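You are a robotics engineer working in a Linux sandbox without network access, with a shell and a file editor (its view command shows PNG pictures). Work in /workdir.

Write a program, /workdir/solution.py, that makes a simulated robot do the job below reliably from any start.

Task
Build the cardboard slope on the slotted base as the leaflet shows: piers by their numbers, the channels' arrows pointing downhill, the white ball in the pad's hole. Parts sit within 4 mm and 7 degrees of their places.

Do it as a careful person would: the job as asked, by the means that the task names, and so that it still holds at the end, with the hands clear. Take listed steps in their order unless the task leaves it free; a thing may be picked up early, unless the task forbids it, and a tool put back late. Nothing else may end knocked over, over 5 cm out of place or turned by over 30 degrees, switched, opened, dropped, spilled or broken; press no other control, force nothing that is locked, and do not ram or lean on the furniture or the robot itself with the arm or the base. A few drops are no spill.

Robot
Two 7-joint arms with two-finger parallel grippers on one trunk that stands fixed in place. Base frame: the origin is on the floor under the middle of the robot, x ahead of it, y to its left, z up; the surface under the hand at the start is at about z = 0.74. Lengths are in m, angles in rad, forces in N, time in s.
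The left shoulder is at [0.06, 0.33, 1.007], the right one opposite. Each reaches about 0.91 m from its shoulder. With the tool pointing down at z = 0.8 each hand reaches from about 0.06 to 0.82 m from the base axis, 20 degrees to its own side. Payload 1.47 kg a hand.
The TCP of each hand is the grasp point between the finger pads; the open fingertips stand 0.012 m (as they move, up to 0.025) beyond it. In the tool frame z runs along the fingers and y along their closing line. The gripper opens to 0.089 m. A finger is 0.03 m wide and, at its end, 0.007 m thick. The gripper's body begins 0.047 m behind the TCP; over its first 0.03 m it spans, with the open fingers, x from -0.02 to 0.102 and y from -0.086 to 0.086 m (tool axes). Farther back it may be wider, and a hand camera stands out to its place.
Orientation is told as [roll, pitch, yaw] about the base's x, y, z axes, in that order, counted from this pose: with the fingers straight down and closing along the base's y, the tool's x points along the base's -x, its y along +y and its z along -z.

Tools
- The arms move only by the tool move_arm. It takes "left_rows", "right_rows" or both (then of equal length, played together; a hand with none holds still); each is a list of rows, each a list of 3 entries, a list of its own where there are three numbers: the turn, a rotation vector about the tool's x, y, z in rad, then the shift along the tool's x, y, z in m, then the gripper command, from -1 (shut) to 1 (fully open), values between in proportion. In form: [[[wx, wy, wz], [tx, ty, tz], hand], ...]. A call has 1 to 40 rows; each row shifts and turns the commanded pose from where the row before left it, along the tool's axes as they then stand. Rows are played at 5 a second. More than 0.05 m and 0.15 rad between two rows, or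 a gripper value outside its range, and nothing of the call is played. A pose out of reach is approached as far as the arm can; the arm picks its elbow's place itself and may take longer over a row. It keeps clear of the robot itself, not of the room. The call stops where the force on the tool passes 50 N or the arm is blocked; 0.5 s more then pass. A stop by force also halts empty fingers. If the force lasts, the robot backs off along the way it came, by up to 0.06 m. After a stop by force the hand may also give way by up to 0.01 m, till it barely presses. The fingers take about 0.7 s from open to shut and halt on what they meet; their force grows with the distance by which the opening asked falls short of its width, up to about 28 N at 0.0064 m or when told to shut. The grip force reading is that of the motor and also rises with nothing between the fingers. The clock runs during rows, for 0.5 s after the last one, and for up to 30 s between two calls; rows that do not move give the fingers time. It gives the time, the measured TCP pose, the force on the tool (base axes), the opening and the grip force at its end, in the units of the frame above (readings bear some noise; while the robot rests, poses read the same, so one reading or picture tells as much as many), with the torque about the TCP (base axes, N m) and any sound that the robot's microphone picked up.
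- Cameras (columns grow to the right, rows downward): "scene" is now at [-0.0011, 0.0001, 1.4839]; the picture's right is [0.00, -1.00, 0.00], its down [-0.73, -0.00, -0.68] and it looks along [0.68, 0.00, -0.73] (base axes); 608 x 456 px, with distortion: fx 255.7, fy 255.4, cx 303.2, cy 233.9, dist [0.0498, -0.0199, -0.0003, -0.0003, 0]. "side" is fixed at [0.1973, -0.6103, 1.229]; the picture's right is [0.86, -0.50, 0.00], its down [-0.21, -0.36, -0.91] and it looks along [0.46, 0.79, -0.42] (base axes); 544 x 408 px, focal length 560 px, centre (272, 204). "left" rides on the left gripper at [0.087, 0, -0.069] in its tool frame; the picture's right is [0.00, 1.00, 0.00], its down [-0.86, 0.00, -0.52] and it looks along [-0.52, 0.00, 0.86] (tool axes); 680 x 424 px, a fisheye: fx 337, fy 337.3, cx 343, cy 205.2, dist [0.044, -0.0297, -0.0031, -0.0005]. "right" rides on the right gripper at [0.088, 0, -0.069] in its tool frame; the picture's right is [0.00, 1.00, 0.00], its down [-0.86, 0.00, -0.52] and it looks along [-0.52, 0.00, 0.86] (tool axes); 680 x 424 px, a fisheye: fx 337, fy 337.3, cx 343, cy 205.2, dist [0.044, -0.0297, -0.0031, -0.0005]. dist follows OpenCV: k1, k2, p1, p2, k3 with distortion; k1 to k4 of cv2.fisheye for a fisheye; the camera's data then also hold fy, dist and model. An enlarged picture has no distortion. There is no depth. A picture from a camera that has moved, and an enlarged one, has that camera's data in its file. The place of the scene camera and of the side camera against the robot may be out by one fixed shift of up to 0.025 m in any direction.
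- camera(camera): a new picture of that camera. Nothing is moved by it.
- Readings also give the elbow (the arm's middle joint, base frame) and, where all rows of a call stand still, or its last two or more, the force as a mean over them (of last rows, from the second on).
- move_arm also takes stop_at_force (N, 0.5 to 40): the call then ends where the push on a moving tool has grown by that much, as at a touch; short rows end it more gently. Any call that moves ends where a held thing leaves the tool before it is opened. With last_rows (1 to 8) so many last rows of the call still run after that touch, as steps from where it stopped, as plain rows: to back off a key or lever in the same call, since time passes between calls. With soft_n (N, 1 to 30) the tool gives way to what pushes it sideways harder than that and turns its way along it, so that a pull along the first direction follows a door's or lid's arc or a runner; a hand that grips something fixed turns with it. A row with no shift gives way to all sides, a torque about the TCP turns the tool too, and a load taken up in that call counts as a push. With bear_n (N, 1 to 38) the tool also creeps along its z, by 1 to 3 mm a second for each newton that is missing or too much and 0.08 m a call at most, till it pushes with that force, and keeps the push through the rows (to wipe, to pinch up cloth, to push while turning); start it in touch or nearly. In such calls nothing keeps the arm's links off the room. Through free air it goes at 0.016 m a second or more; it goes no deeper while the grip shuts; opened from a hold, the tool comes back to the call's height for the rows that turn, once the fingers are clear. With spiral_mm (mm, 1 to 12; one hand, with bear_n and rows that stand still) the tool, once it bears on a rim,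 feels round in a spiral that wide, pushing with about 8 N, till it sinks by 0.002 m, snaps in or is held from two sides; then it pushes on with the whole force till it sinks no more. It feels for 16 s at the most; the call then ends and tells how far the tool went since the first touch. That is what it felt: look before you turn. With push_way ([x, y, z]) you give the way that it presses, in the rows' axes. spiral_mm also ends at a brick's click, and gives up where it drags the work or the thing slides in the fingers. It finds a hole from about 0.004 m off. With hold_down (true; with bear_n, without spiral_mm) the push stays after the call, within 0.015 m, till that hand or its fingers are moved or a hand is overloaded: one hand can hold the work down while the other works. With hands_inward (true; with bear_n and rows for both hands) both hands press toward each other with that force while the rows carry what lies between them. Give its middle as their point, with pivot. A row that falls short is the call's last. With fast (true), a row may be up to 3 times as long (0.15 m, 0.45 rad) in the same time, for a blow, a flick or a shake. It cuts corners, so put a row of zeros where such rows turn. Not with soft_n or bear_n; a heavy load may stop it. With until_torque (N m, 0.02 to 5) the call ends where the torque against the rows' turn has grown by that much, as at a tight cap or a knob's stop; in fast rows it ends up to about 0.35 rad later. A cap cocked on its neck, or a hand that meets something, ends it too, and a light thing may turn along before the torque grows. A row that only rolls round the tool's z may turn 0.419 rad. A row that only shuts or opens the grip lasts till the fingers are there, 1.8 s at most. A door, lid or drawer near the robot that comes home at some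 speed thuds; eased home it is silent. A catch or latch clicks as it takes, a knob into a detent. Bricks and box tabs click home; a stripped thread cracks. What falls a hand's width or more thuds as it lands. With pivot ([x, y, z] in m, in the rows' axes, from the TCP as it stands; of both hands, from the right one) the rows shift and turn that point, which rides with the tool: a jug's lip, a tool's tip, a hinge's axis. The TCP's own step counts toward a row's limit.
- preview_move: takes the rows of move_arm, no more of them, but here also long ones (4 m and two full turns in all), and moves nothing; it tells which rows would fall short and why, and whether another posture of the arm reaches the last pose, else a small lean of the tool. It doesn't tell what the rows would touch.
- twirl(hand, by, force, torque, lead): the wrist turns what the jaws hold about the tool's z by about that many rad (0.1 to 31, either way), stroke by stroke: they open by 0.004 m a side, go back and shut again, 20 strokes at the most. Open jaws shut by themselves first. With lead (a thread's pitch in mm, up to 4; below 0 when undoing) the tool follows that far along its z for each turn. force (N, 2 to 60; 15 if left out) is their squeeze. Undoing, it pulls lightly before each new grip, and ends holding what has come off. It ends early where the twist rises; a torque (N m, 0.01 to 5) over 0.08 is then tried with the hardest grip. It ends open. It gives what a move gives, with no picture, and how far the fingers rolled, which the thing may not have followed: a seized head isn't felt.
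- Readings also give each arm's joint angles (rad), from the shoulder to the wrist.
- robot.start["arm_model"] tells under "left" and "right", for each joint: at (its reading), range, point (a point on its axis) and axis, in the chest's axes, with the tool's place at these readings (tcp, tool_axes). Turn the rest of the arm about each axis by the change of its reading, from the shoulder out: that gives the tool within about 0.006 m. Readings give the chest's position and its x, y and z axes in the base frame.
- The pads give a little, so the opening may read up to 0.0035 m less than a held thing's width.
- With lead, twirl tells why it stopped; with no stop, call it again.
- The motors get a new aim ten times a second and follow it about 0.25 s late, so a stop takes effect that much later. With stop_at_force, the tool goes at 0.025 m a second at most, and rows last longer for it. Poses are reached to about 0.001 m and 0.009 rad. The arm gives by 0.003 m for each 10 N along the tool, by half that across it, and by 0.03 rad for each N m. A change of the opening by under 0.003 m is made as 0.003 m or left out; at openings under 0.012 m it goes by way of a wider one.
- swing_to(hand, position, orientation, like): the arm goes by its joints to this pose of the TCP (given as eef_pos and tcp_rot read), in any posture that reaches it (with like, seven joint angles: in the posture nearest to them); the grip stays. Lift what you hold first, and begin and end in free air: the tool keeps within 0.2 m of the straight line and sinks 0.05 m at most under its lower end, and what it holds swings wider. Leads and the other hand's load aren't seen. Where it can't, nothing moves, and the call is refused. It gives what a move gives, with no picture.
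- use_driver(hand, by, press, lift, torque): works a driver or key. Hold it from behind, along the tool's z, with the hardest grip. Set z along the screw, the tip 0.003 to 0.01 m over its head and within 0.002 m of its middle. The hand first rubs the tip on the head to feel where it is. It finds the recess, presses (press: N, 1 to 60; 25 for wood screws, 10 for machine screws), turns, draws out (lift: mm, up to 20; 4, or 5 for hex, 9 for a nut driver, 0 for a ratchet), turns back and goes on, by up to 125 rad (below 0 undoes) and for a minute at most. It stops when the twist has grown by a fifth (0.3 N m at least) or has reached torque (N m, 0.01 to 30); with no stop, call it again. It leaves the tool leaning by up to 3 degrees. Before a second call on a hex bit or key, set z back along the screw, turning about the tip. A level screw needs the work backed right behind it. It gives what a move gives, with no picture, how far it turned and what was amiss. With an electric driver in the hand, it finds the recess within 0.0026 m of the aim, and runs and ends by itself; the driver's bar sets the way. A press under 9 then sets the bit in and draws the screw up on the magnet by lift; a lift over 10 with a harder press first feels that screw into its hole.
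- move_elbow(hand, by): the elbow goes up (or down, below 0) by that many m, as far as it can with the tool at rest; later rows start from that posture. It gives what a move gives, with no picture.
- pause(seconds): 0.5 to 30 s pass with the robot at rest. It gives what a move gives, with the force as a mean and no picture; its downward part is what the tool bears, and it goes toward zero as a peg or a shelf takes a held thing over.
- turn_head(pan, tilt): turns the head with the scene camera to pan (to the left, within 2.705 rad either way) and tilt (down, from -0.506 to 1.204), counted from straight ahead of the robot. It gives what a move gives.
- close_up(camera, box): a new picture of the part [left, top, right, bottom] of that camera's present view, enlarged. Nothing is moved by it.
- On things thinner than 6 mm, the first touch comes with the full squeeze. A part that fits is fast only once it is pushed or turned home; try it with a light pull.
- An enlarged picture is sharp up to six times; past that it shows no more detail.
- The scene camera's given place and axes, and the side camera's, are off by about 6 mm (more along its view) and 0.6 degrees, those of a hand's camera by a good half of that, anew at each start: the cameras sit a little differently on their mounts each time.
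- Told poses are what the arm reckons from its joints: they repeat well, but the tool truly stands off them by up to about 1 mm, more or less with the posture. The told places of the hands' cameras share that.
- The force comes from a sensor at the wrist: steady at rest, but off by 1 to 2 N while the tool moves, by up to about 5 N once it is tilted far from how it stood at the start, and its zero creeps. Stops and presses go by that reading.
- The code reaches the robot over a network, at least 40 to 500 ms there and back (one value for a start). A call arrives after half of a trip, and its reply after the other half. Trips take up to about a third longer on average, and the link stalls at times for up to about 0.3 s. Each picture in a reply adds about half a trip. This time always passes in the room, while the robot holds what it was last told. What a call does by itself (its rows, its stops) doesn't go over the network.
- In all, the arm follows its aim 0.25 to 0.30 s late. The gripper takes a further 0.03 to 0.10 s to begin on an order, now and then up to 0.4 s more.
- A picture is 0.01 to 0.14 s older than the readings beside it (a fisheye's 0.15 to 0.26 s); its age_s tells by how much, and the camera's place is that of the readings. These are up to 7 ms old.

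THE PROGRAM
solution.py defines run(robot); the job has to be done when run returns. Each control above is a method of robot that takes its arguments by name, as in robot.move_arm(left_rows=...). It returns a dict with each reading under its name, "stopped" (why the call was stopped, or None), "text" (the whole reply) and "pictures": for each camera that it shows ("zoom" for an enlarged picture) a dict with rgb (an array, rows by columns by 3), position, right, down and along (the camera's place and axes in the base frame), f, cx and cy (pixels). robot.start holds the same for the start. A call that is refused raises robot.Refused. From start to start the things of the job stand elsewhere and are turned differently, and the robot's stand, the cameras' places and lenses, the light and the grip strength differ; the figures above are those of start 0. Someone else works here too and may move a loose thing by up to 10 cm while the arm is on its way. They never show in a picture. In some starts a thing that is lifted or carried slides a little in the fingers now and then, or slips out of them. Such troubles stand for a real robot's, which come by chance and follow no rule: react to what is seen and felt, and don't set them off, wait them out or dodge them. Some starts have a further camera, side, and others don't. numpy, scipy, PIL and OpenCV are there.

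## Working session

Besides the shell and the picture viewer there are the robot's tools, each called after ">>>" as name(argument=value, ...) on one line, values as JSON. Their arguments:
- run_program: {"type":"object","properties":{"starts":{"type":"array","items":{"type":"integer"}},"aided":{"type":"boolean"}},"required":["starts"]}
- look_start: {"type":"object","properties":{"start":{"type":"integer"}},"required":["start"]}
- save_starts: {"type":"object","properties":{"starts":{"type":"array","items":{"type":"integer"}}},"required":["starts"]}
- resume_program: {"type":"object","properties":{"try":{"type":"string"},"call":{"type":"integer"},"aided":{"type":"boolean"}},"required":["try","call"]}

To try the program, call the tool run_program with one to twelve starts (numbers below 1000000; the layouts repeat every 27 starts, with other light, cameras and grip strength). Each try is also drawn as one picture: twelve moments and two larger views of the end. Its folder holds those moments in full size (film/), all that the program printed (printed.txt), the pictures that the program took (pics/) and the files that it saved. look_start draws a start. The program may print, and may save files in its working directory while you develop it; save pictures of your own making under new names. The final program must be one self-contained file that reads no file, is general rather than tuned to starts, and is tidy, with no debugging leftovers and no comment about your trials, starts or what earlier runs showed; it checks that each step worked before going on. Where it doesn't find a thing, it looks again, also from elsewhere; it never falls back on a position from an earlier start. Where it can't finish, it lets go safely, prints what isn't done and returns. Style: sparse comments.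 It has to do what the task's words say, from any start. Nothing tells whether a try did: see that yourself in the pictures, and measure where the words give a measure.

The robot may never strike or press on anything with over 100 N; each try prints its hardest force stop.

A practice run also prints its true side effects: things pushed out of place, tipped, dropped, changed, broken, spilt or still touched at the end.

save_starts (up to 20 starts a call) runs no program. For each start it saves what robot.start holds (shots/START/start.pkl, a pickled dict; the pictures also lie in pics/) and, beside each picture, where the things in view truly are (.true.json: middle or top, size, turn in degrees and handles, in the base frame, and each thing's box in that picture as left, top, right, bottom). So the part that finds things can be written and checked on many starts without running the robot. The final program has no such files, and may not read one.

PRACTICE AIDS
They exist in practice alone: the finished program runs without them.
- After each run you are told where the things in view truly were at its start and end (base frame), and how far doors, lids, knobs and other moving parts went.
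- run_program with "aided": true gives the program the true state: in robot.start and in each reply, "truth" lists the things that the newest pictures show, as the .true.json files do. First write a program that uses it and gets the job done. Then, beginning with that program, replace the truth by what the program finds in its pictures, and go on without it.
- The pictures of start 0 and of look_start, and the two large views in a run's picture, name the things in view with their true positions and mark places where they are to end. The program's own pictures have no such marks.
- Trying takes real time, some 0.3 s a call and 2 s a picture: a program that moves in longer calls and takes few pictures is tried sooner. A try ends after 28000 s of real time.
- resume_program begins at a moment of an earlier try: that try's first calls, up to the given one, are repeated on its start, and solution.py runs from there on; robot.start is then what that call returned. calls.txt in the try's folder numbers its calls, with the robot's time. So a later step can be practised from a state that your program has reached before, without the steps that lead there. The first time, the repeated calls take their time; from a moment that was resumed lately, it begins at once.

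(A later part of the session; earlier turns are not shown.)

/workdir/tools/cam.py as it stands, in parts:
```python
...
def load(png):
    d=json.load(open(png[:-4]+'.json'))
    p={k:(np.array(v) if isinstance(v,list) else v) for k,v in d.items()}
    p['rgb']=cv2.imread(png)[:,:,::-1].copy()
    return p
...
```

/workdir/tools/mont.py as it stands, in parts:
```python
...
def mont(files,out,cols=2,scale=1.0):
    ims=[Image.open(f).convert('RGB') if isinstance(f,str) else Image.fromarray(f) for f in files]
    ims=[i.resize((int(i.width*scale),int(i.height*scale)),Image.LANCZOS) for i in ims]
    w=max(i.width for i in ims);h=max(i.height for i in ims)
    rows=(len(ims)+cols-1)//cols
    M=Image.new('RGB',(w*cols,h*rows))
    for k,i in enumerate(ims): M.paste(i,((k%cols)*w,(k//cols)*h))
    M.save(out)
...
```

```bash
cd /workdir; ls; ls src tools runs; cat src/a_geom.py src/b_shapes.py
```

```text
pics
runs
shots
solution.py
src
start0
tools
view
runs:
003_start1
004_start0
005_start0
006_start0
007_start0
008_start0
009_start0
009_start1
009_start10
009_start11
009_start2
009_start3
009_start4
009_start5
009_start6
009_start7
009_start8
009_start9
010_start12
010_start13
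010_start14
010_start15
010_start16
010_start17
010_start18
010_start19
011_start20
011_start21
011_start22
011_start23
011_start24
011_start25
011_start26
012_start0

src:
a_geom.py
b_shapes.py
c_vision.py

tools:
__pycache__
build.py
cam.py
data.py
draw.py
lay.py
lay2.py
lib.py
m1.py
m2.py
mont.py
probe_lib.py
summ.py
"""Builds the cardboard slope in the leaflet's order: piers, pad, backstop, channels, ball."""
import itertools

import cv2
import numpy as np
from scipy.spatial.transform import Rotation

MM = 0.001
DEG = np.pi / 180
TABLE = 0.74
UP = np.array([0.0, 0.0, 1.0])
POINTING_DOWN = np.diag([-1.0, 1.0, -1.0])
HANDS = ("left", "right")


def rot(vector):
    return Rotation.from_rotvec(vector).as_matrix()


def rotvec(matrix):
    return Rotation.from_matrix(matrix).as_rotvec()


def pose(place=(0, 0, 0), axes=None):
    out = np.eye(4)
    out[:3, 3] = place
    if axes is not None:
        out[:3, :3] = axes
    return out


def flat(x, y, yaw=0.0, z=TABLE):
    return pose((x, y, z), rot(UP * yaw))


def inverse(frame):
    return pose(-frame[:3, :3].T @ frame[:3, 3], frame[:3, :3].T)


def carry(frame, points):
    return np.asarray(points) @ frame[:3, :3].T + frame[:3, 3]


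def nudged(frame, step):
    return frame @ pose(step[:3], rot(step[3:]))


def shifted(frame, by):
    return pose(by) @ frame


def difference(a, b):
    """The step, in a's axes, that leads from a to b."""
    between = inverse(a) @ b
    return np.r_[between[:3, 3], rotvec(between[:3, :3])]


def unit(vectors):
    return vectors / (np.linalg.norm(vectors, axis=-1, keepdims=True) + 1e-12)


def yaw_of(frame):
    return np.arctan2(frame[1, 0], frame[0, 0])


def box(x, y, z):
    """A box from three ranges in mm; a single number stands for a range about zero."""
    return np.array([(-r, r) if np.isscalar(r) else sorted(r) for r in (x, y, z)], float).T * MM


def box_distance(points, boxes):
    beyond = np.maximum(boxes[:, 0] - points[..., None, :], points[..., None, :] - boxes[:, 1])
    return (np.linalg.norm(np.maximum(beyond, 0), axis=-1) + np.minimum(beyond.max(-1), 0)).min(-1)


def first_hit(origin, points, frame, boxes):
    """Where the rays from origin through the points enter the boxes: 1 is at the point."""
    back = inverse(frame)
    start = carry(back, origin)
    ways = (carry(back, points) - start)[:, None, :] + 1e-12
    low, high = (boxes[:, 0] - start) / ways, (boxes[:, 1] - start) / ways
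    enter, leave = np.minimum(low, high).max(-1), np.maximum(low, high).min(-1)
    return np.where((enter < leave) & (enter > 0), enter, np.inf).min(-1)


def surface_points(boxes, spacing):
    points = []
    for low, high in boxes:
        ticks = [np.linspace(a, b, int(np.ceil((b - a) / spacing)) + 1) for a, b in zip(low, high)]
        grid = np.stack(np.meshgrid(*ticks), -1).reshape(-1, 3)
        points.append(grid[(np.isclose(grid, low) | np.isclose(grid, high)).any(1)])
    return np.concatenate(points)


LIGHT, RED, YELLOW = range(3)


def stroke(a, b, darker, facing=UP, tone=LIGHT, spacing=3.0):
    """Samples of an edge from a to b (mm), as rows of place, tangent, darker side, face normal, tone."""
    a, b = np.array(a, float), np.array(b, float)
    count = max(2, int(np.linalg.norm(b - a) / spacing))
    along = (np.arange(count) + 1.0) / (count + 1)
    return [np.r_[(a + t * (b - a)) * MM, unit(b - a), darker, facing, tone] for t in along]


def rectangle(x, y, z, bright_inside, spacing=3.0):
    side = 1 if bright_inside else -1
    rows = []
    for k, sign in enumerate((-side, side)):
        rows += stroke((x[k], y[0], z), (x[k], y[1], z), (sign, 0, 0), spacing=spacing)
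        rows += stroke((x[0], y[k], z), (x[1], y[k], z), (0, sign, 0), spacing=spacing)
    return rows


def circle(radius, z, bright_inside):
    rows = []
    for angle in np.arange(0, 2 * np.pi, 3.0 / radius):
        out = np.array([np.cos(angle), np.sin(angle), 0])
        darker = out if bright_inside else -out
        rows.append(np.r_[(out * radius + UP * z) * MM, np.cross(UP, out), darker, UP, LIGHT])
    return rows


class Shape:
    """A part as boxes, with the edges that a camera can find on it."""

    def __init__(self, boxes, tone=None, marks=(), radius=None):
        self.boxes = np.array(boxes)
        self.tone = tone
        self.radius = radius
        self.marks = np.array(marks).reshape(-1, 13)
        self.rim = self._rim() if tone is not None else np.zeros((0, 12))
        self.low, self.high = self.boxes[:, 0].min(0), self.boxes[:, 1].max(0)
        self.middle = (self.low + self.high) / 2
        self.corners = np.array([list(itertools.product(*b.T)) for b in self.boxes])

    def _rim(self):
        rows = []
        for corners, axis in itertools.product(self.boxes, range(3)):
            i, j = (axis + 1) % 3, (axis + 2) % 3
            length = corners[1, axis] - corners[0, axis]
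            count = max(2, int(length / (2.5 * MM)))
            for a, b, k in itertools.product((0, 1), (0, 1), range(count)):
                point = np.zeros(3)
                point[[i, j]] = corners[a, i], corners[b, j]
                point[axis] = corners[0, axis] + length * (k + 1) / (count + 1)
                eye = np.eye(3)
                rows.append(np.r_[point, eye[axis], eye[i] * (2 * a - 1), eye[j] * (2 * b - 1)])
        rows = np.array(rows)
        for a, b in ((1, 1), (1, -1), (-1, 1)):
            beside = rows[:, :3] + 0.1 * MM * (a * rows[:, 6:9] + b * rows[:, 9:12])
            rows = rows[box_distance(beside, self.boxes) > 0]
        return rows

    def edges(self, eye):
        """Edge samples seen from eye (own axes): place, tangent, the side where the tone falls, tone."""
        if self.radius:
            sight = unit(eye)
            first = unit(np.cross(sight, (0.3, 0.5, 0.8)))
            angles = np.arange(36)[:, None] * 10 * DEG
            out = np.cos(angles) * first + np.sin(angles) * np.cross(sight, first)
            sine = self.radius / np.linalg.norm(eye)
            points = self.radius * (out * np.sqrt(1 - sine ** 2) + sight * sine)
            return np.c_[points, np.cross(sight, out), out, np.full(36, LIGHT)]
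        marks = self.marks[((eye - self.marks[:, :3]) * self.marks[:, 9:12]).sum(1) > 0]
        sight = eye - self.rim[:, :3]
        rim = self.rim[((sight * self.rim[:, 6:9]).sum(1) > 0) != ((sight * self.rim[:, 9:12]).sum(1) > 0)]
        outline = np.c_[rim[:, :6], rim[:, 6:9] + rim[:, 9:12], np.full(len(rim), self.tone or 0)]
        return np.r_[marks[:, [0, 1, 2, 3, 4, 5, 6, 7, 8, 12]], outline]


def card_shape(height, notch):
    if not notch:
        return Shape([box(3, 26, (0, height))], RED)
    ears = [box(3, (side * 17, side * 26), (height - notch, height)) for side in (-1, 1)]
    return Shape([box(3, 26, (0, height - notch))] + ears, RED)


# The base's x runs downhill. Measures are in mm.
DECK, SLOT_FLOOR = 18.0, 6.0
SLOTS = {"pier 1": -170.0, "pier 2": -59.5, "pier 3": -8.5, "pier 4": 102.0, "backstop": 189.0}
PAD_AT = 151.5
BASE_ENDS = (-200.0, 204.0)
HEIGHTS = {"pier 1": 104.0, "pier 2": 88.0, "pier 3": 61.0, "pier 4": 45.0, "backstop": 60.0}
NOTCH = 10.0
HOLDER_SLOTS = (-80.0, -40.0, 0.0, 40.0, 80.0)
BALL_RADIUS = 9.5

BASE = Shape(
    [box(BASE_ENDS, 36, (0, DECK)), box((BASE_ENDS[0] - 22, BASE_ENDS[1] + 22), 12, (0, 5))],
    marks=rectangle(BASE_ENDS, (-36, 36), DECK, True, 6.0)
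    + [row for x in SLOTS.values() for row in rectangle((x - 4.2, x + 4.2), (-27.2, 27.2), DECK, False)])
HOLDER = Shape([box(100, 36, (0, DECK))], YELLOW)
CARDS = {name: card_shape(height, NOTCH * (name != "backstop")) for name, height in HEIGHTS.items()}
CHANNEL = Shape([box(85, 15, (6, 9)), box(85, (12, 15), (9, 19)), box(85, (-15, -12), (9, 19)),
                 box((60, 70), 12, (0, 6)), box((-70, -60), 12, (0, 6))], RED)
PAD = Shape([box(25, 25, (0, 16))], RED)
BALL = Shape([box(7.5, 7.5, 7.5)], radius=BALL_RADIUS * MM)


def fingertip(opening):
    """How far the fingertips stand beyond the TCP."""
    return np.interp(opening, [0, 0.015, 0.03, 0.05, 0.07, 0.089], [24.6, 25.1, 24.7, 22.6, 18.7, 12.3]) * MM


def gripper_boxes(opening):
    tip, half = fingertip(opening) / MM, opening / 2 / MM
    elbow = np.interp(opening, [0, 0.022, 0.045, 0.089], [52, 60, 69, 86])
    boxes = []
    for side in (-1, 1):
        boxes += [box(16, (side * half, side * (half + 7)), (tip - 42, tip)),
                  box(10, (side * half, side * (half + 14)), (tip - 42, tip - 9)),
                  box(15, (side * max(half - 8, 0), side * (half + 17)), (-47, tip - 42)),
                  box(8, (side * half, side * (half + 32)), (-47, tip - 52)),
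                  box(8, (side * half, side * elbow), (-85, tip - 60))]
    return np.array(boxes + [box((-22, 33), 54, (-110, -46)), box((-55, -22), 16, (-120, -72)),
                             box((-42, 42), 46, (-200, -110)), box((72, 105), 14, (-90, -56))])


class Thing:
    """A shape at a pose. Play is how far a fit may move it along and about its own axes."""

    def __init__(self, name, shape, frame):
        self.name, self.shape, self.frame = name, shape, frame
        self.fit = 0.0

    @property
    def middle(self):
        return carry(self.frame, self.shape.middle)

    def at(self, frame):
        return Thing(self.name, self.shape, frame)
```

```bash
cd /workdir; cat src/c_vision.py; cat tools/build.py tools/draw.py tools/data.py tools/probe_lib.py tools/cam.py tools/mont.py; cat solution.py
```

```text
def play(shift, turn):
    return np.r_[np.broadcast_to(shift, 3) * MM, np.broadcast_to(turn, 3) * DEG]


ON_TABLE = play((10, 10, 0), (0, 0, 10))
MOUNT_PLAY = play((4, 4, 6), 0.5)
POSE_PLAY = play(0.6, 0.1)


class Lens:
    """What is learnt about one camera: how it truly sits on its mount, and its colour cast."""

    def __init__(self):
        self.frame = np.eye(4)
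        self.gains = None


class View:
    """A picture with its camera, as maps of lightness, redness and yellowness."""

    def __init__(self, picture, lens, screens=()):
        self.lens, self.screens = lens, screens
        axes = np.array([picture[key] for key in ("right", "down", "along")], float).T
        self.told = pose(picture["position"], Rotation.from_matrix(axes).as_matrix())
        self.frame = np.eye(4)
        self.focal = np.array([picture["f"], picture.get("fy", picture["f"])])
        self.centre = np.array([picture["cx"], picture["cy"]]) - 0.5
        self.model, self.dist = picture.get("model"), picture.get("dist")
        rgb = cv2.GaussianBlur(np.asarray(picture["rgb"], np.float32), (0, 0), 0.7)
        self.size = np.array(rgb.shape[1::-1])
        if lens.gains is None:
            lit = rgb[(rgb.min(2) > 30) & (rgb.max(2) < 240)]
            lens.gains = 1 / np.median(lit / lit.mean(1, keepdims=True), 0)
        r, g, b = cv2.split((rgb * lens.gains).astype(np.float32))
        floor = 0.12 * np.percentile(g, 70)
        self.tones = [np.log((r + g + b) / 3 + floor), (r - g) / (r + g + floor), (g - b) / (g + b + floor)]
        self.rgb = picture["rgb"]  #DBG

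    @property
    def camera(self):
        return self.told @ self.lens.frame @ self.frame

    @property
    def eye(self):
        return self.camera[:3, 3]

    def pixels(self, local):
        x, y, z = local[..., 0], local[..., 1], local[..., 2]
        if self.model == "fisheye":
            radius = np.hypot(x, y) + 1e-12
            angle = np.minimum(np.arctan2(radius, z), 1.4)
            scale = angle * np.polyval(np.r_[self.dist[::-1], 1], angle ** 2) / radius
        else:
            scale = 1 / np.maximum(z, 1e-3)
            if self.model:
                square = np.minimum((x * x + y * y) * scale ** 2, 3)
                scale = scale * (1 + square * (self.dist[0] + square * self.dist[1]))
        return np.stack([x * scale, y * scale], -1) * self.focal + self.centre

    def project(self, points):
        return self.pixels(carry(inverse(self.camera), points))

    def holds(self, pixels, margin=2):
        inside = ((pixels > margin) & (pixels < self.size - 1 - margin)).all(-1)
        if self.model == "fisheye":
            inside &= np.linalg.norm((pixels - self.centre) / self.focal, axis=-1) < 1.0
        return inside

    def read(self, tone, pixels):
        where = pixels.reshape(len(pixels), -1, 2).astype(np.float32)
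        values = cv2.remap(self.tones[tone], where, None, cv2.INTER_LINEAR, borderMode=cv2.BORDER_REPLICATE)
        return values.reshape(pixels.shape[:-1])

    def screened(self, points):
        """Which points the grippers hide."""
        hidden = np.zeros(len(points), bool)
        for frame, boxes in self.screens:
            hidden |= first_hit(self.eye, points, frame, boxes) < 1
        return hidden


def visible_edges(view, thing, others):
    """The thing's edge samples that should show in the view, in its own axes."""
    eye, shape = view.eye, thing.shape
    rows = shape.edges(carry(inverse(thing.frame), eye))
    rows = rows[view.holds(view.project(carry(thing.frame, rows[:, :3])), 4)]
    if not len(rows):
        return rows
    points = carry(thing.frame, rows[:, :3])
    across = unit(np.cross(rows[:, 3:6] @ thing.frame[:3, :3].T, points - eye))
    across *= np.sign((across * (rows[:, 6:9] @ thing.frame[:3, :3].T)).sum(1))[:, None]
    outside, inside = points + 1.5 * MM * across, points - 1.5 * MM * across
    keep = ~(view.screened(outside) | view.screened(inside))
    coloured = rows[:, 9] != LIGHT
    if not shape.radius:
        keep &= first_hit(eye, points, thing.frame, shape.boxes) > 0.997
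        keep &= ~(coloured & np.isfinite(first_hit(eye, outside, thing.frame, shape.boxes)))
    for other in others:
        if other.name == thing.name:
            continue
        outer = first_hit(eye, outside, other.frame, other.shape.boxes)
        keep &= (outer > 0.985) & (first_hit(eye, inside, other.frame, other.shape.boxes) > 0.985)
        if other.shape.tone in (RED, shape.tone):
            keep &= ~(coloured & np.isfinite(outer))
    return rows[keep]


STEP_NEEDED = np.array([0.07, 0.035, 0.04])


class Match:
    """Edge samples of one thing in one view, and where the picture shows them."""

    def __init__(self, view, thing, rows, span):
        self.view, self.thing, self.points = view, thing, rows[:, :3]
        world, turn = carry(thing.frame, self.points), thing.frame[:3, :3].T
        pixels = view.project(world)
        tangent = unit(view.project(world + 1e-4 * rows[:, 3:6] @ turn) - pixels)
        normal = tangent[:, ::-1] * (1, -1)
        falling = view.project(world + 1e-4 * rows[:, 6:9] @ turn) - pixels
        self.normal = normal * np.sign((normal * falling).sum(1))[:, None]
        scale = view.focal[0] / np.linalg.norm(world - view.eye, axis=1)
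        self.noise = np.maximum(0.35, 0.2 * MM * scale)
        step = np.maximum(0.5, span * scale / 10)
        offsets, aside = np.arange(-13, 14), np.linspace(-1, 1, 5)
        reach = np.maximum(1.0, 0.9 * MM * scale)
        grid = (pixels[:, None, None] + (step[:, None] * self.normal)[:, None, None] * offsets[:, None, None]
                + (reach[:, None] * tangent)[:, None, None] * aside[:, None])
        tones = rows[:, 9].astype(int)
        profile = np.zeros(grid.shape[:2])
        for tone in set(tones):
            profile[tones == tone] = view.read(tone, grid[tones == tone]).mean(2)
        profile[tones == LIGHT] = np.exp(profile[tones == LIGHT] - profile[tones == LIGHT].mean(1, keepdims=True))
        drop = (profile[:, :-4] + profile[:, 1:-3] - profile[:, 3:-1] - profile[:, 4:]) / 2
        if thing.shape.radius:
            drop = np.maximum(drop, -0.6 * drop)
        inner = drop[:, 1:-1]
        peaks = (inner >= drop[:, :-2]) & (inner >= drop[:, 2:]) & (inner > STEP_NEEDED[tones, None])
        spread = (offsets[3:-3] * (step / np.maximum(span * scale, 1.5))[:, None]) ** 2
        best = (np.where(peaks, np.sqrt(np.abs(inner)), 0) * np.exp(-spread)).argmax(1)
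        index = np.arange(len(best))
        before, peak, after = (drop[index, best + k] for k in range(3))
        fine = np.clip((before - after) / (2 * np.minimum(before - 2 * peak + after, -1e-6)), -0.5, 0.5)
        self.found = peaks[index, best]
        self.seen = pixels + ((best - 10 + fine) * step)[:, None] * self.normal
        self.slack = np.maximum(self.noise * 2, span * scale * 0.35)

    def errors(self):
        return ((self.view.project(carry(self.thing.frame, self.points)) - self.seen) * self.normal).sum(1)

    def agreeing(self):
        return self.found & (np.abs(self.errors()) < 3 * self.noise)

    def slopes(self):
        """How the errors change with a step of the thing, and with one of the camera."""
        relative = inverse(self.view.camera) @ self.thing.frame
        local = carry(relative, self.points)
        here = self.view.pixels(local)
        pull = np.stack([((self.view.pixels(local + 1e-5 * axis) - here) * self.normal).sum(1) / 1e-5
                         for axis in np.eye(3)], 1)
        own = pull @ relative[:3, :3]
        return np.c_[own, np.cross(self.points, own)], -np.c_[pull, np.cross(local, pull)]


def fit(views, things, free, others=(), spans=(6, 4, 2.5, 1.5, 1.0)):
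    """Moves the free things, views and lenses, each within its play, till the things' edges lie on the pictures'.

    Each thing's fit becomes the share of its visible edges that the pictures confirm."""
    slots = {key: slice(6 * k, 6 * k + 6) for k, key in enumerate(free)}
    origins = {key: key.frame.copy() for key in free}
    scale = np.concatenate(list(free.values()))
    names = {thing.name for thing in things}
    scene = list(things) + [other for other in others if other.name not in names]
    matches = []
    for span in spans:
        matches = []
        for view, thing in itertools.product(views, things):
            rows = visible_edges(view, thing, scene)
            if len(rows) > 3:
                matches.append(Match(view, thing, rows, span * MM))
        for _ in range(3):
            moved = np.concatenate([difference(origins[key], key.frame) for key in free])
            normal, side = np.eye(len(scale)), -moved / np.where(scale > 0, scale, np.inf)
            for match in matches:
                errors = match.errors()
                weights = 0.25 * match.found / (match.noise * (1 + (errors / match.slack) ** 2)) ** 2
                by_thing, by_camera = match.slopes()
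                rows = np.zeros((len(errors), len(scale)))
                for key, part in ((match.thing, by_thing), (match.view, by_camera), (match.view.lens, by_camera)):
                    if key in slots:
                        rows[:, slots[key]] = part
                rows *= scale
                normal += rows.T @ (rows * weights[:, None])
                side -= rows.T @ (weights * errors)
            step = np.linalg.solve(normal, side) * scale
            for key in free:
                key.frame = nudged(key.frame, step[slots[key]])
    for thing in things:
        verdicts = [match.agreeing() for match in matches if match.thing is thing]
        verdicts = np.concatenate(verdicts) if verdicts else np.zeros(0)
        thing.fit = verdicts.sum() / max(len(verdicts), 20)
    return matches


import glob,sys,re
def source(final=False,upto='zz'):
    out=''
    for f in sorted(glob.glob('/workdir/src/*.py')):
        name=f.split('/')[-1]
        if name>upto or (final and 'dbg' in name): continue
        out+=open(f).read()
    if final: out=''.join(l for l in out.splitlines(True) if '#DBG' not in l)
    return out.rstrip('\n')+'\n'
if __name__=='__main__':
    open('/workdir/solution.py','w').write(source('final' in sys.argv))
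    open('/workdir/tools/lib.py','w').write(source())
import numpy as np, cv2
from lib import *
def overlay(view,matches,scale=1,crop=None):
    im=np.ascontiguousarray(view.rgb).copy()
    im=(255*(im/max(np.percentile(im,99),60)).clip(0,1)**0.8).astype(np.uint8)
    if scale!=1: im=cv2.resize(im,None,fx=scale,fy=scale,interpolation=cv2.INTER_CUBIC)
    for m in matches:
        if m.view is not view: continue
        px=(view.project(carry(m.thing.frame,m.points))+0.5)*scale-0.5
        for p,a in zip(px,m.agreeing()):
            cv2.circle(im,(int(p[0]*16),int(p[1]*16)),14,(0,255,0) if a else (255,0,255),-1,cv2.LINE_AA,4)
    if crop: im=im[int(crop[1]*scale):int(crop[3]*scale),int(crop[0]*scale):int(crop[2]*scale)]
    return im
import glob,json,sys
sys.path.insert(0,'/workdir/tools')
from cam import load
def survey(s):
    d=[x for x in sorted(glob.glob(f'/workdir/runs/0*_start{s}')) if x.split('/')[-1][:3] in('009','010','011')][0]
    L=load(sorted(glob.glob(d+'/pics/*_left.png'))[-1]);R=load(sorted(glob.glob(d+'/pics/*_right.png'))[-1])
    Z=[load(f) for f in sorted(glob.glob(d+'/pics/*_zoom.png'))]
    th={}
    for T in json.load(open(d+'/truth.json')):
        for t in T or []: th[(t['name'],tuple(t['centre']))]=t
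    return L,R,Z[0],Z[1],list(th.values())
import numpy as np, cv2
from scipy.spatial.transform import Rotation as Rot
R0=np.diag([-1.,1,-1])
def rpy(r=0,p=0,y=0): return Rot.from_euler('xyz',[r,p,y]).as_matrix()@R0
class B:
    def __init__(s,robot):
        s.r=robot; s.last=robot.start; s.g={'left':1,'right':1}; s.cmd={h:s.pose(h) for h in s.g}
    def pose(s,h): return np.array(s.last[h+'_eef_pos']),rpy(*s.last[h+'_tcp_rot'])
    def rows(s,h,p,R,g=None,step=0.04,turn=0.13):
        p0,Q=s.cmd[h]; p=np.array(p,float)
        if g is not None: s.g[h]=g
        w=Rot.from_matrix(Q.T@R).as_rotvec()
        n=max(1,int(np.ceil(max(np.linalg.norm(p-p0)/step,np.linalg.norm(w)/turn))))
        out=[]
        for i in range(n):
            out.append([list(map(float,w/n)),list(map(float,Q.T@(p-p0)/n)),float(s.g[h])])
            Q=Q@Rot.from_rotvec(w/n).as_matrix()
        return out
    def go(s,h,p,R,g=None,step=0.04,turn=0.13,**k):
        rows=s.rows(h,p,R,g,step,turn)
        for i in range(0,len(rows),40):
            s.last=s.r.move_arm(**{h+'_rows':rows[i:i+40]},**k)
        q,Q=s.pose(h); s.cmd[h]=(q,Q) if s.last['stopped'] else (np.array(p,float),R)
        print(h,'t',s.last['time'],'err',np.round((q-p)*1000,1),np.round(Rot.from_matrix(Q@R.T).as_rotvec(),3),s.last['stopped'],list(s.last.get('pictures',{})),'F',s.last[h+'_ft_force'],'w',s.last[h+'_grip_width'],s.last[h+'_grasp_force'],s.last[h+'_joint angles'])
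        return s.last
    def lookpose(s,h,target,R,dist):
        cam=np.array([0.087,0,-0.069]);al=np.array([-0.515,0,0.857])
        return np.array(target)-R@(cam+al*dist)

def G(w): return w/0.089*2-1
from cam import project
def zoomat(robot,cam,X,half,p=None):
    p=p or robot.camera(camera=cam)['pictures'][cam]
    u,v=project(p,X)
    H,W=p['rgb'].shape[:2]
    return robot.close_up(camera=cam,box=[int(max(0,u-half)),int(max(0,v-half)),int(min(W,u+half)),int(min(H,v+half))])
import numpy as np, cv2, json
def load(png):
    d=json.load(open(png[:-4]+'.json'))
    p={k:(np.array(v) if isinstance(v,list) else v) for k,v in d.items()}
    p['rgb']=cv2.imread(png)[:,:,::-1].copy()
    return p
def project(p,X):
    X=np.asarray(X,float)-p['position']
    x=X@p['right'];y=X@p['down'];z=X@p['along']
    m=p.get('model')
    if m=='fisheye':
        r=np.hypot(x,y)+1e-12;th=np.arctan2(r,z);k=p['dist'];t2=th*th
        s=th*(1+t2*(k[0]+t2*(k[1]+t2*(k[2]+t2*k[3]))))/r
        a,b=x*s,y*s
    else:
        a,b=x/z,y/z
        if m=='radial':
            k1,k2,p1,p2,k3=p['dist'];r2=a*a+b*b;s=1+r2*(k1+r2*(k2+r2*k3))
            a,b=a*s+2*p1*a*b+p2*(r2+2*a*a),b*s+p1*(r2+2*b*b)+2*p2*a*b
    return np.stack([p['f']*a+p['cx'],p.get('fy',p['f'])*b+p['cy']],-1)
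def ortho(p,x0,x1,y0,y1,z,res):
    xs=np.arange(x1,x0,-res);ys=np.arange(y1,y0,-res)
    X,Y=np.meshgrid(xs,ys,indexing='ij')
    uv=project(p,np.stack([X,Y,np.full_like(X,z)],-1)).astype(np.float32)
    return cv2.remap(p['rgb'],uv[...,0],uv[...,1],cv2.INTER_CUBIC)
def plane(p,o,u,v,ur,vr,res,grid=0.01):
    """picture of plane o+a*u+b*v, a to the right, b up"""
    a=np.arange(ur[0],ur[1],res);b=np.arange(vr[1],vr[0],-res)
    A,Bm=np.meshgrid(a,b)
    X=np.array(o)+A[...,None]*np.array(u)+Bm[...,None]*np.array(v)
    uv=project(p,X).astype(np.float32)
    im=cv2.remap(p['rgb'],uv[...,0],uv[...,1],cv2.INTER_CUBIC)
    if grid:
        for t in np.arange(np.ceil(ur[0]/grid)*grid,ur[1],grid):
            c=int(round((t-ur[0])/res)); im[::4,c:c+1]=(0,255,255); cv2.putText(im,'%d'%round(t*1000),(c+2,10),0,0.35,(255,0,0),1)
        for t in np.arange(np.ceil(vr[0]/grid)*grid,vr[1],grid):
            c=int(round((vr[1]-t)/res)); im[c:c+1,::4]=(0,255,255); cv2.putText(im,'%d'%round(t*1000),(0,c-2),0,0.35,(255,0,0),1)
    return im
import sys
from PIL import Image
def mont(files,out,cols=2,scale=1.0):
    ims=[Image.open(f).convert('RGB') if isinstance(f,str) else Image.fromarray(f) for f in files]
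    ims=[i.resize((int(i.width*scale),int(i.height*scale)),Image.LANCZOS) for i in ims]
    w=max(i.width for i in ims);h=max(i.height for i in ims)
    rows=(len(ims)+cols-1)//cols
    M=Image.new('RGB',(w*cols,h*rows))
    for k,i in enumerate(ims): M.paste(i,((k%cols)*w,(k//cols)*h))
    M.save(out)
if __name__=='__main__':
    mont(sys.argv[4:],sys.argv[1],int(sys.argv[2]),float(sys.argv[3]))
import sys,time,pickle,json; sys.path.insert(0,'/workdir/tools')
import probe_lib
from probe_lib import *
d=np.radians
def run(robot):
    log=open('log.txt','w'); probe_lib.print=lambda *a:print(*a,file=log,flush=True)
    b=B(robot); P=[]
    def snap(h,X,half,tag):
        p=robot.camera(camera=h)['pictures'][h]
        r=zoomat(robot,h,X,half,p)
        P.append((tag,h,p,r['pictures']['zoom'],{k:(b.pose(k),b.last[k+'_grip_width']) for k in ('left','right')}))
        pickle.dump(P,open('views.pkl','wb'))
    like=[0.3,0.04,0,1.64,0,1.38,-2.87]
    for h,y in (('right',-0.2),('left',0.2)):
        b.last=robot.swing_to(hand=h,position=[0.55,y,1.1],orientation=[0,d(-5),0],like=like); b.cmd[h]=(np.array([0.55,y,1.1]),rpy(0,d(-5),0))
        print(b.last['time'],b.last[h+'_joint angles'],b.last[h+'_eef_pos'],b.last[h+'_tcp_rot'],b.last[h+'_elbow'])
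    b.go('right',[0.5,-0.33,1.1],rpy())
    for y,yaw,dist in ((0.24,0,0.22),(0.05,0,0.22),(0.0,0,0.16),(0.05,90,0.25),(0.2,90,0.25),(0.14,170,0.3),(0.14,45,0.3)):
        R=rpy(0,0,d(yaw)); X=[0.56,y,0.758]
        p=b.lookpose('left',X,R,dist)
        if yaw==170: p[2]=max(p[2],0.97); p[0]=0.53
        b.go('left',p,R); snap('left',X,180,'base')
    b.go('left',[0.5,0.36,1.1],rpy())
    for y,yaw,dist in ((0.02,0,0.2),(0.2,0,0.25),(0.1,-90,0.25),(0.14,-45,0.3)):
        R=rpy(0,0,d(yaw)); X=[0.56,y,0.758]
        b.go('right',b.lookpose('right',X,R,dist),R); snap('right',X,180,'base')
    R=rpy(0,0,0);X=[0.654,-0.199,0.756]
    b.go('right',b.lookpose('right',X,R,0.2),R); snap('right',X,70,'pad')
    b.go('right',[0.7,-0.199,0.86],R); snap('right',X,70,'pad')
    b.go('right',[0.7,-0.06,0.92],R); snap('right',[0.66,-0.055,0.75],150,'channel')
    b.go('right',[0.56,-0.1,0.95],R)
    R=rpy(0,0,d(-2))
    b.go('left',[0.638,0.217,0.92],R,g=G(0.022)); snap('left',[0.638,0.217,0.8],150,'hover')
    b.go('left',[0.638,0.217,0.835],R,step=0.02,stop_at_force=6)
    b.go('left',[0.638,0.217,0.835],R,g=G(0.002))
    b.go('left',[0.638,0.217,0.88],R,step=0.02)
    b.go('left',[0.55,0.217,0.88],R,step=0.02)
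    b.go('left',[0.559,0.31,0.86],rpy(),step=0.02)
    snap('left',[0.559,0.31,0.82],150,'held')
    b.go('right',[0.60,0.03,0.88],rpy(d(20),0,0))
    snap('right',[0.559,0.31,0.81],80,'held')
```

```bash
cd /workdir; cat runs/012_start0/log.txt | cut -c1-200; cat > tools/v12.py <<'E'
import sys,pickle; sys.path.insert(0,'/workdir/tools')
from mont import mont
P=pickle.load(open('/workdir/runs/012_start0/views.pkl','rb'))
for i,p in enumerate(P): print(i,p[0],p[1],p[2]['position'],p[3]['f'],p[3]['rgb'].shape)
mont([p[3]['rgb'] for p in P[:6]],'/workdir/view/a.png',3,0.75)
mont([p[3]['rgb'] for p in P[11:17]],'/workdir/view/b.png',3,0.75)
E
python tools/v12.py
```

```text
right t 5.8 err [-0.2  0.   0.4] [ 0.003 -0.002  0.002] None [] F [-0.2, 0.6, 0.1] w 0.0888 0.0 [0.712, -0.162, -0.646, 1.796, -0.094, 1.473, -3.063]
left t 8.2 err [-0.1  0.4 -0.2] [ 0.002 -0.002  0.002] None [] F [0.3, -0.1, 0.3] w 0.0888 0.1 [0.342, 0.152, -0.159, 2.133, 0.028, 0.859, -2.972]
left t 12.0 err [-0.  -0.5 -0.1] [ 0.004 -0.002  0.   ] None [] F [0.1, 0.1, 0.2] w 0.0888 0.1 [0.576, 0.358, -0.045, 1.843, 0.016, 0.941, -2.616]
left t 15.1 err [-0.1  0.  -0.6] [ 0.005 -0.002  0.   ] None [] F [0.0, 0.4, 0.1] w 0.0888 0.1 [0.597, 0.599, -0.021, 1.628, 0.009, 0.916, -2.567]
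left t 20.4 err [-0.4  0.1 -0.8] [-0.003 -0.003  0.001] None [] F [0.3, 0.5, 0.2] w 0.0888 0.0 [0.808, 0.483, -0.291, 1.6, 0.155, 1.073, -1.094]
left t 23.7 err [-0.4  0.2 -0.9] [-0.005 -0.003 -0.004] None [] F [-0.4, 0.2, 0.1] w 0.0888 0.1 [0.698, 0.274, -0.4, 1.913, 0.133, 0.974, -1.337]
left t 28.6 err [0.6 0.4 0.3] [-0.001 -0.005  0.003] None [] F [0.0, -0.1, -0.1] w 0.0888 0.1 [0.857, 0.15, -0.482, 1.871, 0.075, 1.133, 0.178]
left t 34.6 err [ 0.3 -0.3  0. ] [ 0.001 -0.001  0.001] None [] F [0.4, -0.1, 0.3] w 0.0888 0.0 [0.801, 0.164, -0.335, 1.913, 0.058, 1.073, -1.915]
left t 39.6 err [ 0.1 -0.9 -0.2] [-0.002 -0.003 -0.003] None [] F [0.0, 0.2, 0.0] w 0.0888 0.0 [1.009, -0.23, -0.946, 1.794, -0.185, 1.484, -3.054]
right t 42.9 err [ 0.1  0.4 -0.3] [ 0.     0.    -0.002] None [] F [-0.1, 0.0, 0.1] w 0.0888 0.0 [0.909, 0.559, -0.347, 1.625, 0.215, 0.997, -2.648]
right t 46.4 err [ 0.2 -0.5  0.1] [-0.    -0.002 -0.002] None [] F [0.1, -0.1, -0.1] w 0.0888 0.0 [0.958, 1.005, -0.26, 0.719, 0.22, 1.436, -2.354]
right t 51.6 err [-0.1 -1.  -0.4] [-0.     0.004  0.002] None [] F [0.2, -0.5, -0.8] w 0.0888 0.1 [0.991, 0.941, -0.51, 0.895, 0.415, 1.391, -0.977]
right t 55.8 err [-0.1 -0.2  0.1] [0.004 0.001 0.005] None [] F [0.4, 0.0, 0.0] w 0.0888 0.0 [0.993, 0.93, -0.353, 0.744, 0.284, 1.501, -1.606]
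right t 61.4 err [-0.5  0.9 -0.2] [-0.002  0.002  0.   ] None [] F [-0.1, 0.3, -0.1] w 0.0888 0.0 [0.527, 0.548, -0.368, 1.649, 0.225, 0.986, -3.06]
right t 65.3 err [ 0.2  0.  -0.5] [-0.002  0.002  0.   ] None [] F [-0.5, 0.3, -0.1] w 0.0888 0.1 [0.421, 0.766, -0.326, 1.283, 0.248, 1.133, -3.068]
right t 68.8 err [-0.3 -0.5 -0.6] [-0.004  0.002  0.   ] None [] F [-0.1, 0.0, -0.3] w 0.0888 0.1 [0.499, 0.967, -0.253, 0.738, 0.206, 1.457, -2.812]
right t 73.0 err [ 0.4  0.1 -1. ] [-0.002  0.002  0.   ] None [] F [-0.2, 0.2, 0.0] w 0.0888 0.0 [0.67, 0.295, -0.272, 1.73, 0.086, 1.131, -2.77]
left t 76.5 err [-0.3  0.8  0.1] [-0.002  0.    -0.002] None [] F [0.0, -0.2, -0.1] w 0.0216 0.0 [2.569, -0.684, -2.114, 1.566, -0.607, 1.243, -2.62]
left t 82.5 err [-0.1  1.  -0.1] [-0.002  0.002 -0.003] None [] F [-0.1, 0.4, 0.4] w 0.0216 0.1 [2.597, -0.789, -2.192, 1.656, -0.71, 1.08, -2.562]
left t 84.9 err [0.  0.5 0.3] [-0.002  0.    -0.002] None [] F [0.2, 0.7, 0.5] w 0.0061 26.4 [2.597, -0.789, -2.192, 1.656, -0.71, 1.08, -2.56]
left t 87.3 err [ 0.   0.4 -0.6] [-0.002  0.    -0.002] None [] F [0.0, 0.1, -0.1] w 0.0061 27.1 [2.583, -0.726, -2.154, 1.618, -0.649, 1.159, -2.595]
left t 90.2 err [ 0.   0.4 -0.1] [-0.002  0.    -0.002] None [] F [0.0, 0.2, -0.1] w 0.0061 27.0 [2.307, -0.475, -1.974, 2.021, -0.524, 0.99, -2.581]
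left t 92.3 err [ 0.5 -0.1  0.7] [-0.004  0.    -0.003] None [] F [-0.2, 0.3, -0.1] w 0.0061 26.9 [2.14, -0.499, -2.005, 2.047, -0.559, 0.949, -2.71]
right t 96.5 err [ 0.  -0.4  0.2] [-0.002 -0.     0.003] None [] F [0.2, 0.1, 0.6] w 0.0888 0.2 [0.6, 0.576, -0.122, 1.564, 0.483, 0.89, -2.929]
0 base left [0.4473 0.2404 0.9458] 520.6 (680, 680, 3)
1 base left [0.4472 0.0504 0.9462] 520.6 (680, 680, 3)
2 base left [4.780e-01 2.000e-04 8.949e-01] 520.6 (680, 680, 3)
3 base left [ 0.5594 -0.0776  0.9717] 522.0 (680, 680, 3)
4 base left [0.5604 0.073  0.9719] 521.3 (680, 680, 3)
5 base left [0.6159 0.1142 1.0395] 500.0 (680, 680, 3)
6 base left [0.452  0.0311 1.0149] 520.6 (680, 680, 3)
7 base right [0.4559 0.0193 0.9277] 520.9 (680, 680, 3)
8 base right [0.4305 0.1989 0.9705] 520.9 (680, 680, 3)
9 base right [0.5599 0.2289 0.9706] 522.0 (680, 680, 3)
10 base right [0.4504 0.2482 1.0137] 522.0 (680, 680, 3)
11 pad right [ 0.5502 -0.1986  0.926 ] 1595.5 (680, 680, 3)
12 pad right [ 0.6126 -0.1993  0.9272] 1455.1 (680, 680, 3)
13 channel right [ 0.6125 -0.0604  0.9875] 626.6 (680, 680, 3)
14 hover left [0.5518 0.2216 0.989 ] 641.4 (680, 680, 3)
15 held left [0.4736 0.3107 0.9299] 641.1 (680, 680, 3)
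16 held right [0.5126 0.0055 0.9439] 573.7 (680, 680, 3)
```

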